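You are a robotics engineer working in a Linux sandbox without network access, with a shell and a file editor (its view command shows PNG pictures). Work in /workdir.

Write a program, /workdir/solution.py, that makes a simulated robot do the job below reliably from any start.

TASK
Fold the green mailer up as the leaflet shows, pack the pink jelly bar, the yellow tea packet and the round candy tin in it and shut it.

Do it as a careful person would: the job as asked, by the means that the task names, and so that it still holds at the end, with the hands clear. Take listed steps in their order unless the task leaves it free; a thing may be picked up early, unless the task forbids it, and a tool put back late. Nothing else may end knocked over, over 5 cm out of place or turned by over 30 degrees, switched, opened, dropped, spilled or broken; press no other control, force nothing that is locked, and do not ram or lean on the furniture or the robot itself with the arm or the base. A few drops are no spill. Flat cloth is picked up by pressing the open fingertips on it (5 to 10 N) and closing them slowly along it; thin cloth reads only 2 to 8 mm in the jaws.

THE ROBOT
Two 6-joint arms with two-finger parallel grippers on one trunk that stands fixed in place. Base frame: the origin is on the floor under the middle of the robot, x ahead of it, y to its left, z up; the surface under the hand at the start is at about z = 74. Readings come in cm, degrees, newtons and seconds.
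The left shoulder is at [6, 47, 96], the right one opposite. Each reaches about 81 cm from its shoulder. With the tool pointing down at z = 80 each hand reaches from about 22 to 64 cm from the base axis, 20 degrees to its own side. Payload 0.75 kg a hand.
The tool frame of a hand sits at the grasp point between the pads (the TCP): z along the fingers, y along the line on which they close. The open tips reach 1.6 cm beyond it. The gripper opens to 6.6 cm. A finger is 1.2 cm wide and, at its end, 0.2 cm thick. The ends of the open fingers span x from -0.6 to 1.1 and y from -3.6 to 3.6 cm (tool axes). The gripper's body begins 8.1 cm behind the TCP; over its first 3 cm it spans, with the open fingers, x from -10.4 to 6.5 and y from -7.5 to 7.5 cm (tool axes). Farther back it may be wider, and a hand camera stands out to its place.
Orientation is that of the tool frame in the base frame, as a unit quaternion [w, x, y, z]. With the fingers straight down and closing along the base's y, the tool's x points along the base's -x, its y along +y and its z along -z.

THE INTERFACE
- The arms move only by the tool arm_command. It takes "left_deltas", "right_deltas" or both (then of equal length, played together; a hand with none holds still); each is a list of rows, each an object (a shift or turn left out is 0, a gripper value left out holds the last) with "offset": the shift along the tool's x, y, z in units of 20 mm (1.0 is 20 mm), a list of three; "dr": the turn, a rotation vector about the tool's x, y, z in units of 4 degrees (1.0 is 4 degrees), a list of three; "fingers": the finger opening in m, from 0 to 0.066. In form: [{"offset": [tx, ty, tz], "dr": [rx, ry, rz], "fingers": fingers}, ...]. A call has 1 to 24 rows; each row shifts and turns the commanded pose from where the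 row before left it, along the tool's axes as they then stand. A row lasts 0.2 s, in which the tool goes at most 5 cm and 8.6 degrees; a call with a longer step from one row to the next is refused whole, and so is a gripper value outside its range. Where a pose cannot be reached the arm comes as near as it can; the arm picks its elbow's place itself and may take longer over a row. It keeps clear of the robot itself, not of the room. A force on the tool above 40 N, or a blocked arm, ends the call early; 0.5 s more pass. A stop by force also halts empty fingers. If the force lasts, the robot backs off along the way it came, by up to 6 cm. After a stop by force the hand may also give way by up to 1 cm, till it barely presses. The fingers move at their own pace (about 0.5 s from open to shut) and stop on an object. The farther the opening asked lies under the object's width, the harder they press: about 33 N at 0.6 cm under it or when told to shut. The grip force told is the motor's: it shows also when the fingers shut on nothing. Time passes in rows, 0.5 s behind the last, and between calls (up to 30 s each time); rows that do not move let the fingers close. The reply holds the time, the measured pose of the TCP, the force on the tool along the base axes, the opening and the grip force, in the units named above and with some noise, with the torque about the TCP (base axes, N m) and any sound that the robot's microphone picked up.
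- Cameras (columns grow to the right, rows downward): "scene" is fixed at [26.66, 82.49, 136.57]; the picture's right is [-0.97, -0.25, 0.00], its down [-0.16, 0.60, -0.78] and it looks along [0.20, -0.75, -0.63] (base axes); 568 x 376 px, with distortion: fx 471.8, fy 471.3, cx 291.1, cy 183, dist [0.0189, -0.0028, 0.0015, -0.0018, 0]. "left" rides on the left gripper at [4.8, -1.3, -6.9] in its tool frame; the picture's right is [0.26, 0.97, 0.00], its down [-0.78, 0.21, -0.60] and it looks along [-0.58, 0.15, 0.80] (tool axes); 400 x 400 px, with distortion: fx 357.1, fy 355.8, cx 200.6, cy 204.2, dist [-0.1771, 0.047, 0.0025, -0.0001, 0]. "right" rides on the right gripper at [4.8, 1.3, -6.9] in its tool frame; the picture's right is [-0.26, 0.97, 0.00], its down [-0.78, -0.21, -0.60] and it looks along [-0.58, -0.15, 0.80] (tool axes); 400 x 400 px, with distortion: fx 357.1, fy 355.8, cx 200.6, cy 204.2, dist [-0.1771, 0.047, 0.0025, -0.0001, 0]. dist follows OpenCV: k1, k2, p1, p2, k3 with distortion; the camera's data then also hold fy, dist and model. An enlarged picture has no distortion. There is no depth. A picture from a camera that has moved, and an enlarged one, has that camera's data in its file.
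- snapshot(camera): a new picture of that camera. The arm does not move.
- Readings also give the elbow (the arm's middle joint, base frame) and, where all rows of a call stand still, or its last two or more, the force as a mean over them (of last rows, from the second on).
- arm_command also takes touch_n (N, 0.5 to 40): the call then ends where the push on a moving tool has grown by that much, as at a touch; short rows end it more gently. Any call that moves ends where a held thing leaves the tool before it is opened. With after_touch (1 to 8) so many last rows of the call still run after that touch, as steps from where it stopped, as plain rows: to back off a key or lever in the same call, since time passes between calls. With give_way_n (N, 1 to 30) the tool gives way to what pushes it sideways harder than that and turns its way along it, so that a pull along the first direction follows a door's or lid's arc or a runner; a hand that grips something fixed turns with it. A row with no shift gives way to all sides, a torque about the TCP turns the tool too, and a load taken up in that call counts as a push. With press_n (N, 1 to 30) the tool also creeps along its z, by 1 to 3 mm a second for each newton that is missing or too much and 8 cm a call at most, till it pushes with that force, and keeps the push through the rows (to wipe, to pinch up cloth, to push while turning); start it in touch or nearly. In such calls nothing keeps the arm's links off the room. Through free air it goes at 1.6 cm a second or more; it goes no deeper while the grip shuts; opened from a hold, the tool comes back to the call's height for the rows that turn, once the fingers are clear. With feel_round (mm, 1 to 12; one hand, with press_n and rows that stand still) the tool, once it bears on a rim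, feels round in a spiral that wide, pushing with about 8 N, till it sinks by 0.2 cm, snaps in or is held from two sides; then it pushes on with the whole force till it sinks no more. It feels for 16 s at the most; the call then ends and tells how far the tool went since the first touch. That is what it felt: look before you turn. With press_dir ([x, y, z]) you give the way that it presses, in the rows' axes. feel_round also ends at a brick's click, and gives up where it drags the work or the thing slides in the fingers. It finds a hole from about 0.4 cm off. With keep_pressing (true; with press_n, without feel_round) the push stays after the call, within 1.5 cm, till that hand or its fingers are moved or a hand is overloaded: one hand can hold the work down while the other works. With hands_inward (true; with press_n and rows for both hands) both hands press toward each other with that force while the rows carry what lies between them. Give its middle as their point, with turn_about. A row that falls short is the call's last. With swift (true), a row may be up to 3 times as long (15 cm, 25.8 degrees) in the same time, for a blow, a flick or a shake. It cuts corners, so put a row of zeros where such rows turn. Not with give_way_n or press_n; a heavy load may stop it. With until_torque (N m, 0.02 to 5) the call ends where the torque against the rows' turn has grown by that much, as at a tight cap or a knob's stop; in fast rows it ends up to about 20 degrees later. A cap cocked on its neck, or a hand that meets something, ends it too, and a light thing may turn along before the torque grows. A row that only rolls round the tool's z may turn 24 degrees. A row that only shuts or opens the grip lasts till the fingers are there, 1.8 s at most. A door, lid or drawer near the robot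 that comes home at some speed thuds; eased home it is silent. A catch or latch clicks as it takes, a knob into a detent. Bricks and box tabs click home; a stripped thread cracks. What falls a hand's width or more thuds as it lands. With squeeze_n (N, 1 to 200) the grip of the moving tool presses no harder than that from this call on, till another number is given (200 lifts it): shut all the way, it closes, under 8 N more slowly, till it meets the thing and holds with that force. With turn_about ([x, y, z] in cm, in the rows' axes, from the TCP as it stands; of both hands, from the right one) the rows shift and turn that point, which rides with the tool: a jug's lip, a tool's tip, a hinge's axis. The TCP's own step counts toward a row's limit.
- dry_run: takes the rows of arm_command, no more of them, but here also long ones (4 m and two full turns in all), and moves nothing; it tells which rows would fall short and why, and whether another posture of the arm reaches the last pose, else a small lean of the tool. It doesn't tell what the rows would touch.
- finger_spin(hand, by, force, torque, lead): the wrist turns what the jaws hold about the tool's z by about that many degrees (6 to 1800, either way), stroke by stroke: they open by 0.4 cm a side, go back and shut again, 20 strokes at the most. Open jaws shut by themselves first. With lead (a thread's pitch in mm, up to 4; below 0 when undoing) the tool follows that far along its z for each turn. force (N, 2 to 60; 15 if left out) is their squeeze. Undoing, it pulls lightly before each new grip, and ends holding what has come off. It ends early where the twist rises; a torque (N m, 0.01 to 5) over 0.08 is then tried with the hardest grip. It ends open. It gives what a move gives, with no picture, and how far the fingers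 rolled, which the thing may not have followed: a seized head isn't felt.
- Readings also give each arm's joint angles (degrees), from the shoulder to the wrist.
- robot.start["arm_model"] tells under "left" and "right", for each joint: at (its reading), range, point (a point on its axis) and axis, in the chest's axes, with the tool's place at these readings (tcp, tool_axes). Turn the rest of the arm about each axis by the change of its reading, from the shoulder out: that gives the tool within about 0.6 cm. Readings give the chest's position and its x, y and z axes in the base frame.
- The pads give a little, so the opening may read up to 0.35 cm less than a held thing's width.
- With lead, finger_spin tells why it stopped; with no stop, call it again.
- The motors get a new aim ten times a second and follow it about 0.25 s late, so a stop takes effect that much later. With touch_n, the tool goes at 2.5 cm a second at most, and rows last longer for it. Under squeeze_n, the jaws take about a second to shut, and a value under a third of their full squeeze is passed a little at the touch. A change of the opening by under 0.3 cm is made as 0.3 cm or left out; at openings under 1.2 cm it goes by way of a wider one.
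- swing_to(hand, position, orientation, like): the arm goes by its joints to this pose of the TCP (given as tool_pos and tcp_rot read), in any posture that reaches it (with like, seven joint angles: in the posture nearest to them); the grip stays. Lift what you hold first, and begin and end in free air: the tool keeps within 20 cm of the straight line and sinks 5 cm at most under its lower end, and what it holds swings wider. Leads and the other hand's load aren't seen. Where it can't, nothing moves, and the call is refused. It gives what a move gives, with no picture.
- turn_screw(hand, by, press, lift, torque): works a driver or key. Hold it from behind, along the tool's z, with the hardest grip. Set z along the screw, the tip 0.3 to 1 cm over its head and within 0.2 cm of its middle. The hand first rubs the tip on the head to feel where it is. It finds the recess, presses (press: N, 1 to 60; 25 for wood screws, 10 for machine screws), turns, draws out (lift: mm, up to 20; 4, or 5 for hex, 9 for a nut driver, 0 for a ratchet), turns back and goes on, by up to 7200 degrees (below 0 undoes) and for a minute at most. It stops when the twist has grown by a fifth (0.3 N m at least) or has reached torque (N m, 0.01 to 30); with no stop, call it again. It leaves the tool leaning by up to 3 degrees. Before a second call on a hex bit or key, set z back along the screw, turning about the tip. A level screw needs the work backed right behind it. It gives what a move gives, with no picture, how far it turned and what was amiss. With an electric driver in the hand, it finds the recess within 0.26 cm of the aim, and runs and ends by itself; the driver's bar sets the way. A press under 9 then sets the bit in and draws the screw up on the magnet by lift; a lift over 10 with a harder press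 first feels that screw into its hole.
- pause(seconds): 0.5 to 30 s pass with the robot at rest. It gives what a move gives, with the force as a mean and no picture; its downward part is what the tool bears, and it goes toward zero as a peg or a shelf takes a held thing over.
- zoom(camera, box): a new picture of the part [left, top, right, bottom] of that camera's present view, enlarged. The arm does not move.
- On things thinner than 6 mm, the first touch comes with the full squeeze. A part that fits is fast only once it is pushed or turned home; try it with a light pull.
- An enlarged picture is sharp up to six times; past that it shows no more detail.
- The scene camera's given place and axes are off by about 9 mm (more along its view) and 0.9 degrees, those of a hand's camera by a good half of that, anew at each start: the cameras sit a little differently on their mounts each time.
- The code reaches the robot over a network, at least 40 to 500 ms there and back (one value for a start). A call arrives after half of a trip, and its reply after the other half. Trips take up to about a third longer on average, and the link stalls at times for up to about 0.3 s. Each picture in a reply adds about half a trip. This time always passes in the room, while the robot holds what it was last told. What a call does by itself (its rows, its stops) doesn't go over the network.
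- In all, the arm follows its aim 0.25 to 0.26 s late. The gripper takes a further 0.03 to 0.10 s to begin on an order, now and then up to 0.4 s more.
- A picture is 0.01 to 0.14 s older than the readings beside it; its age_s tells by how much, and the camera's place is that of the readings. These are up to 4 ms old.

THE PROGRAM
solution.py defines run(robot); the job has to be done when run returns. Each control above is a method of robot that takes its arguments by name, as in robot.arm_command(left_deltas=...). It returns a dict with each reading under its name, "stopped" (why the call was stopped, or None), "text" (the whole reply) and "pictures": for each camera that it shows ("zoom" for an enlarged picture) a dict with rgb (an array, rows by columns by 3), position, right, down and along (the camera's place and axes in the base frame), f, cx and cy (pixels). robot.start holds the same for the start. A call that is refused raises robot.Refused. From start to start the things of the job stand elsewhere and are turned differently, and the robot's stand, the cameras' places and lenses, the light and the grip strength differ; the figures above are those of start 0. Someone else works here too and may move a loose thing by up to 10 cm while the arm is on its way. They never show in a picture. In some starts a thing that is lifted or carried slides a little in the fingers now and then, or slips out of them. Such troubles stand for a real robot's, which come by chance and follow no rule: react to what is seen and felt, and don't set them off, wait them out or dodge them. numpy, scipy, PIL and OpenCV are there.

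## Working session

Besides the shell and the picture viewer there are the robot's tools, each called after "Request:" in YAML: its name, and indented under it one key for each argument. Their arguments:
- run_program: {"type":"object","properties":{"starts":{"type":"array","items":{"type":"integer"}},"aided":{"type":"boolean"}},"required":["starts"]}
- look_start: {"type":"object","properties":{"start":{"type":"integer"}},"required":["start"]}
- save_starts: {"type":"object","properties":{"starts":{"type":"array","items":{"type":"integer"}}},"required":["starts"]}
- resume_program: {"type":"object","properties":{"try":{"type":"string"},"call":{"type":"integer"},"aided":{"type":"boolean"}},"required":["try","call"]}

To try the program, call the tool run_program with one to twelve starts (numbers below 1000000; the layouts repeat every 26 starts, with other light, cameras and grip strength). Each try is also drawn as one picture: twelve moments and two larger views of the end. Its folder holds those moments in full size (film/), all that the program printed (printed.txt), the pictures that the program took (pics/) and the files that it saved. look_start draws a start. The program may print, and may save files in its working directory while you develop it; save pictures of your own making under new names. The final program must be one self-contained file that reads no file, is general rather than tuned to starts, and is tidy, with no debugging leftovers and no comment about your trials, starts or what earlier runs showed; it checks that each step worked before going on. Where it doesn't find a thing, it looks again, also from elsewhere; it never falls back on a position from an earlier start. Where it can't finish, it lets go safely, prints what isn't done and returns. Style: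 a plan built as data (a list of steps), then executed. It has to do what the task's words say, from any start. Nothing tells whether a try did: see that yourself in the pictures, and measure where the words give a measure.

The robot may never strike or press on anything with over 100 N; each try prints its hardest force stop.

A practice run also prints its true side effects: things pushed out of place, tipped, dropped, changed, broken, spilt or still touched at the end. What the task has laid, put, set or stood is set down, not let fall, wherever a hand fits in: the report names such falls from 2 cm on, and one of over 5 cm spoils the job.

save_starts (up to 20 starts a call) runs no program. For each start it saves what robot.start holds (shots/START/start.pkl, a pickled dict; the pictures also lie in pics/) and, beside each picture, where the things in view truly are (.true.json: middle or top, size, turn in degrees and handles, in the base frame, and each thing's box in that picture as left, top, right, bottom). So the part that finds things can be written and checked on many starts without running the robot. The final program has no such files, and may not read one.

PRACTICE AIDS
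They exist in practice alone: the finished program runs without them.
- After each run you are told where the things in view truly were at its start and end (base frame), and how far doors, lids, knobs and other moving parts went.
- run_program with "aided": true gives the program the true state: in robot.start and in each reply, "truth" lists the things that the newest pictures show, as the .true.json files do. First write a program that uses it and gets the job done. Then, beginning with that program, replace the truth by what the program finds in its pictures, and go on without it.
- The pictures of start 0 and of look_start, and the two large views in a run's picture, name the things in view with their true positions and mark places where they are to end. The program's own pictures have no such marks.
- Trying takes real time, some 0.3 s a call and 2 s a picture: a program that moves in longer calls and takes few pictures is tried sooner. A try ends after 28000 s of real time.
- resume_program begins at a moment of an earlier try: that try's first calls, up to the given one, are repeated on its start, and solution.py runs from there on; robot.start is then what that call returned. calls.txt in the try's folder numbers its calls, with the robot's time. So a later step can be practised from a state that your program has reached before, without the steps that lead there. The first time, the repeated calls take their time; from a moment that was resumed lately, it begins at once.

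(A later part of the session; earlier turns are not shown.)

```bash
cd /workdir && ls && wc -l src/*.py
```

```text
devlib.py
f.sh
g.sh
l.sh
lg.sh
loc.py
localsim.py
mk.sh
mont.py
old
pics
rect.py
runs
shots
solution.py
src
start0
t_b.py
t_c3.py
t_cal.py
t_cal2.py
t_f1.py
t_f2.py
t_l1.py
t_l2.py
t_l3.py
t_l4.py
t_lay.py
t_r3.py
t_r4.py
t_room.py
t_room2.py
t_slot.py
t_top.py
v
   127 src/arm.py
   290 src/cell.py
   176 src/dev.py
    52 src/ident.py
     5 src/kin0.py
   147 src/model.py
   185 src/motion.py
   274 src/ops.py
   220 src/vision.py
    43 src/x_1.py
    44 src/x_10.py
     8 src/x_11.py
    16 src/x_12.py
    13 src/x_13.py
    14 src/x_14.py
    12 src/x_15.py
    27 src/x_16.py
    16 src/x_17.py
    20 src/x_18.py
    12 src/x_19.py
    42 src/x_2.py
    21 src/x_20.py
    14 src/x_21.py
    26 src/x_22.py
     5 src/x_23.py
    22 src/x_24.py
    11 src/x_25.py
    24 src/x_26.py
    14 src/x_27.py
    38 src/x_3.py
    43 src/x_4.py
    22 src/x_5.py
    16 src/x_6.py
    10 src/x_7.py
    25 src/x_8.py
    14 src/x_9.py
    44 src/x_cal.py
  2092 total
```

```bash
cd /workdir && cat src/arm.py src/model.py
```

```text
from copy import copy
from functools import lru_cache
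from itertools import combinations, product

import cv2
import numpy as np
from scipy.ndimage import map_coordinates
from scipy.optimize import least_squares
from scipy.spatial import ConvexHull
from scipy.spatial.transform import Rotation

HANDS = ("left", "right")
TABLE_Z = 74.0
UP = np.array([0.0, 0.0, 1.0])


def unit(v):
    v = np.asarray(v, float)
    return v / np.linalg.norm(v)


def rot(vector):
    return cv2.Rodrigues(np.asarray(vector, float))[0]


def rotvec(matrix):
    return Rotation.from_matrix(matrix).as_rotvec()


def rx(a):
    c, s = np.cos(a), np.sin(a)
    return np.array([[1, 0, 0], [0, c, -s], [0, s, c]])


def ry(a):
    c, s = np.cos(a), np.sin(a)
    return np.array([[c, 0, s], [0, 1, 0], [-s, 0, c]])


def rz(a):
    c, s = np.cos(a), np.sin(a)
    return np.array([[c, -s, 0], [s, c, 0], [0, 0, 1]])


def frame(R=np.eye(3), p=(0, 0, 0)):
    T = np.eye(4)
    T[:3, :3], T[:3, 3] = R, p
    return T


def inverse(T):
    return frame(T[:3, :3].T, -T[:3, :3].T @ T[:3, 3])


def apply(T, points):
    return np.asarray(points, float) @ T[:3, :3].T + T[:3, 3]


def blend(A, B, t):
    turn = rotvec(A[:3, :3].T @ B[:3, :3])
    return frame(A[:3, :3] @ rot(turn * t), A[:3, 3] + (B[:3, 3] - A[:3, 3]) * t)


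def gap(A, B):
    """Distance (cm) and angle (degrees) between two poses."""
    cosine = (np.trace(A[:3, :3].T @ B[:3, :3]) - 1) / 2
    return np.linalg.norm(A[:3, 3] - B[:3, 3]), np.degrees(np.arccos(np.clip(cosine, -1, 1)))


class Kinematics:
    """One arm's joints (radians), in the sense of the right arm; the left arm is its mirror image."""

    FLANGE = ry(np.pi / 2)
    STIFFNESS = np.array([150, 265, 227, 30, 37, 10.4])

    def __init__(self, hand, start):
        model = start["arm_model"][hand]
        points = np.array(model["point"])
        self.sense = np.array([-1, 1, 1, -1, 1, -1] if hand == "left" else [1] * 6)
        self.shoulder = points[1] + np.round(start["chest position"], 1)
        upper = points[3] - points[1]
        self.upper = np.linalg.norm(upper)
        self.kink = np.arctan2(np.hypot(*upper[:2]), upper[2]) - np.radians(model["at"][1])
        self.fore = np.linalg.norm(points[5] - points[3])
        self.wrist = np.linalg.norm(np.array(model["tcp"]) - points[5])
        self.limits = np.radians(np.delete(model["range"], 2, axis=0))

    def joints(self, reading):
        return np.radians(np.delete(reading, 2)) * self.sense

    def links(self, q):
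        """The elbow, the wrist's centre and the tool's pose."""
        base = rz(q[0])
        elbow = self.shoulder + base @ ry(q[1] + self.kink) @ UP * self.upper
        fore = base @ ry(q[1] + q[2] - np.pi / 2)
        wrist = elbow + fore[:, 0] * self.fore
        hand = fore @ rx(q[3]) @ ry(q[4]) @ rx(q[5])
        return elbow, wrist, frame(hand @ self.FLANGE, wrist + hand[:, 0] * self.wrist)

    def pose(self, q):
        return self.links(q)[2]

    def give(self, q, point, force):
        """How far the soft joints' aims must lie ahead for the tool to push with this force at this point."""
        local = apply(inverse(self.pose(q)), point)
        levers = np.array([apply(self.pose(q + 1e-4 * step), local) - point for step in np.eye(6)]) / 1e-4
        return levers @ force / 100 / self.STIFFNESS

    def solve_all(self, poses):
        """For tool poses (elbow up, wrist bent down): the joints, and how far (cm) each is within reach."""
        w = poses[..., :3, 3] - poses[..., :3, 2] * self.wrist - self.shoulder
        spare = self.upper + self.fore - np.linalg.norm(w, axis=-1)
        reach = np.clip(self.upper + self.fore - spare, 15, self.upper + self.fore - 1e-6)
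        inner = np.arccos((self.upper ** 2 + reach ** 2 - self.fore ** 2) / (2 * self.upper * reach))
        q0 = np.arctan2(w[..., 1], w[..., 0])
        q1 = np.arctan2(np.hypot(w[..., 0], w[..., 1]), w[..., 2]) - inner - self.kink
        q2 = np.arccos((reach ** 2 - self.upper ** 2 - self.fore ** 2) / (2 * self.upper * self.fore)) + self.kink
        c0, s0, c, s = np.cos(q0), np.sin(q0), np.sin(q1 + q2), -np.cos(q1 + q2)
        fore = np.stack([c0 * c, s0 * c, -s, -s0, c0, 0 * c, c0 * s, s0 * s, c], axis=-1).reshape(*q0.shape, 3, 3)
        M = fore @ poses[..., :3, :3] @ self.FLANGE.T
        return np.stack([q0, q1, q2, np.arctan2(M[..., 1, 0], -M[..., 2, 0]), np.arccos(np.clip(M[..., 0, 0], -1, 1)),
                         np.arctan2(M[..., 0, 1], M[..., 0, 2])], axis=-1), spare

    def solve(self, pose):
        """The joints for one pose, or None out of reach."""
        q, spare = self.solve_all(pose)
        return q if spare > 0.05 else None


# The mailer's frame: origin on the table under the middle of its floor, x toward the lid, y to the left.
CARD = 0.3


def mirrored(half):
    return half + [(x, -y) for x, y in reversed(half)]


def mailer_panels():
    """name -> (parent, a point of the crease, the direction away from it, outline) in the flat blank."""
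    notch = [(-10.95 + np.cos(a), np.sin(a)) for a in np.linspace(np.pi / 2, 0.2, 5)]
    corner = [(23.9 + 2 * np.cos(a), 4.7 + 2 * np.sin(a)) for a in np.linspace(0, np.pi / 2, 6)]
    ear = [(5.35, 8.0), (10.55, 8.0), (10.4, 10.2), (8.95, 12.5), (5.75, 12.5), (5.35, 12.1)]
    wing = [(11.15, 7.2), (20.0, 7.2), (18.3, 11.85), (15.2, 11.85), (13.6, 10.85), (12.3, 9.7), (11.5, 8.5)]
    panels = {
        "floor": (None, (0, 0), (0, 0), mirrored([(5.15, 8.33), (-5.15, 8.33)])),
        "front": ("floor", (-5.15, 0), (-1, 0), mirrored([(-5.15, 8.0), (-10.95, 8.0)] + notch)),
        "back": ("floor", (5.15, 0), (1, 0), mirrored([(10.95, 8.0), (5.15, 8.0)])),
        "lid": ("back", (10.95, 0), (1, 0), mirrored([(20.8, 7.2), (10.95, 7.2)])),
        "flap": ("lid", (20.8, 0), (1, 0), mirrored(corner + [(20.8, 6.7)])),
    }
    for side, s in (("left", 1), ("right", -1)):
        for name, parent, crease, outline in (
                ("front ear", "front", 8.0, [(-x, y) for x, y in ear]),
                ("back ear", "back", 8.0, ear),
                ("wing", "lid", 7.2, wing),
                ("outer", "floor", 8.33, [(-5.2, 8.33), (5.2, 8.33), (5.2, 14.13), (-5.2, 14.13)]),
                ("top", side + " outer", 14.13, [(-4.8, 14.13), (4.8, 14.13), (4.8, 14.79), (-4.8, 14.79)]),
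                ("inner", side + " top", 14.79, [(-4.8, 14.79), (4.8, 14.79), (4.5, 20.44), (-4.5, 20.44)])):
            panels[f"{side} {name}"] = (parent, (0, s * crease), (0, s), [(x, s * y) for x, y in outline])
    return panels


PANELS = mailer_panels()
NAMES = list(PANELS)
SLOTS = [[(x, s * y) for x, y in ((-1.1, 7.44), (1.1, 7.44), (1.1, 7.92), (-1.1, 7.92))] for s in (1, -1)]
GRID, GRID_ORIGIN = 40, np.array([-12.0, -22.0])


def panel_chart():
    """The flat blank as a raster of panel numbers (-1: no card)."""
    chart = np.full((44 * GRID, 40 * GRID), -1, np.int16)
    shapes = [(PANELS[name][3], k) for k, name in enumerate(NAMES)] + [(slot, -1) for slot in SLOTS]
    for outline, number in shapes:
        cv2.fillPoly(chart, [np.round((np.array(outline) - GRID_ORIGIN) * GRID).astype(np.int32)], number)
    return chart


CHART = panel_chart()


def panel_at(xy):
    cell = np.round((np.nan_to_num(xy) - GRID_ORIGIN) * GRID)
    return CHART[np.clip(cell[..., 1], 0, CHART.shape[0] - 1).astype(int), np.clip(cell[..., 0], 0, CHART.shape[1] - 1).astype(int)]


def edge_samples(spacing=0.35):
    """Points on the blank's cut edges: panel number, place, outward direction."""
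    found = []
    for outline, number in [(PANELS[name][3], k) for k, name in enumerate(NAMES)] + [(slot, 0) for slot in SLOTS]:
        corners = np.array(outline)
        for a, b in zip(corners, np.roll(corners, -1, axis=0)):
            count = int(round(np.linalg.norm(b - a) / spacing))
            for t in (np.arange(count) + 0.5) / max(count, 1):
                point, normal = a + (b - a) * t, unit([b[1] - a[1], a[0] - b[0]])
                for outward in (normal, -normal):
                    if panel_at(point + 0.07 * outward) < 0 and panel_at(point - 0.07 * outward) == number:
                        found.append([number, *point, *outward])
    found = np.array(found)
    return found[:, 0].astype(int), found[:, 1:3], found[:, 3:5]


EDGE_PANEL, EDGE_POINT, EDGE_OUT = edge_samples()


def panel_frames(folds, base=np.eye(4)):
    """For each panel, the transform from the flat blank to its place with these folds (degrees)."""
    frames = {"floor": base}
    for name, (parent, crease, away, _) in PANELS.items():
        if parent:
            R = rot(np.array([away[1], -away[0], 0.0]) * np.radians(folds.get(name, 0.0)))
            pivot = np.array([*crease, CARD / 2])
            frames[name] = frames[parent] @ frame(R, pivot - R @ pivot)
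    return frames


def cast(frames, origin, rays):
    """For each ray: how far (in ray lengths) it goes before it meets card, and whether that is a green face."""
    depth, green = np.full(len(rays), np.inf), np.zeros(len(rays), bool)
    for number, name in enumerate(NAMES):
        T = frames[name]
        o, d = T[:3, :3].T @ (origin - T[:3, 3]), rays @ T[:3, :3]
        rise = np.where(np.abs(d[:, 2]) < 1e-6, 1e-6, d[:, 2])
        levels = np.linspace(CARD, 0, 4) if o[2] > CARD / 2 else np.linspace(0, CARD, 4)
        for k, level in enumerate(levels):
            t = (level - o[2]) / rise
            hit = (t > 0) & (t < depth) & (panel_at(o[:2] + t[:, None] * d[:, :2]) == number)
            depth[hit], green[hit] = t[hit], k == 0
    return depth, green


def cuboid(x, y, z):
    return np.array([[a, b, c] for a in x for b in y for c in z], float)


TIP = np.array([0.25, 0.0, 1.78])


def hand_hulls(hand, opening):
    """The gripper as convex parts (corner points in the tool's frame)."""
    half = opening / 2
    sections = [(1.78, (-0.35, 0.85), (0.0, 0.2)), (-3.6, (-2.3, 2.0), (0.4, 2.45)), (-5.3, (-2.9, 2.6), (0.55, 2.55)),
                (-7.0, (-1.9, 1.9), (0.6, 2.55))]
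    finger = np.vstack([cuboid(x, (half + y[0], half + y[1]), [z]) for z, x, y in sections])
    side = -1.4 if hand == "left" else 1.4
    return [finger, finger * [1, -1, 1], cuboid((-2, 2), (-7.5, 7.5), (-6.9, -9.5)),
            cuboid((-3.6, 3.3), (-3, 3), (-8.3, -20)), cuboid((2, 6.5), (side - 1.2, side + 1.2), (-6.5, -8.8)),
            np.vstack([cuboid([x], (-2.2, 2.2), [z]) for x, z in ((-10.2, -8.1), (-11.7, -10.6), (-7.5, -13), (-3.6, -12.5), (-6.3, -10))])]


def hull_planes(points):
    return np.unique(ConvexHull(points).equations.round(4), axis=0)


def wire(points, spacing=1.0):
    """Points along the edges of a convex body."""
    edges = {tuple(sorted(pair)) for face in ConvexHull(points).simplices for pair in combinations(face, 2)}
    return np.vstack([np.linspace(points[a], points[b], int(np.linalg.norm(points[a] - points[b]) / spacing) + 2)
                      for a, b in edges])


@lru_cache(None)
def hand_shape(hand, opening):
    """The gripper's parts as planes, its corners, and points on its edges."""
    hulls = hand_hulls(hand, opening)
    return [hull_planes(hull) for hull in hulls], np.vstack(hulls), np.vstack([wire(hull, 1.5) for hull in hulls])


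def card_points(spacing=0.8):
    grid = np.stack(np.meshgrid(np.arange(-11, 26, spacing), np.arange(-21, 21, spacing)), axis=-1).reshape(-1, 2)
    flat = np.vstack([grid, EDGE_POINT[::2] - 0.1 * EDGE_OUT[::2]])
    return {name: np.insert(flat[panel_at(flat) == k], 2, CARD / 2, axis=1) for k, name in enumerate(NAMES)}


CARD_POINTS = card_points()
```

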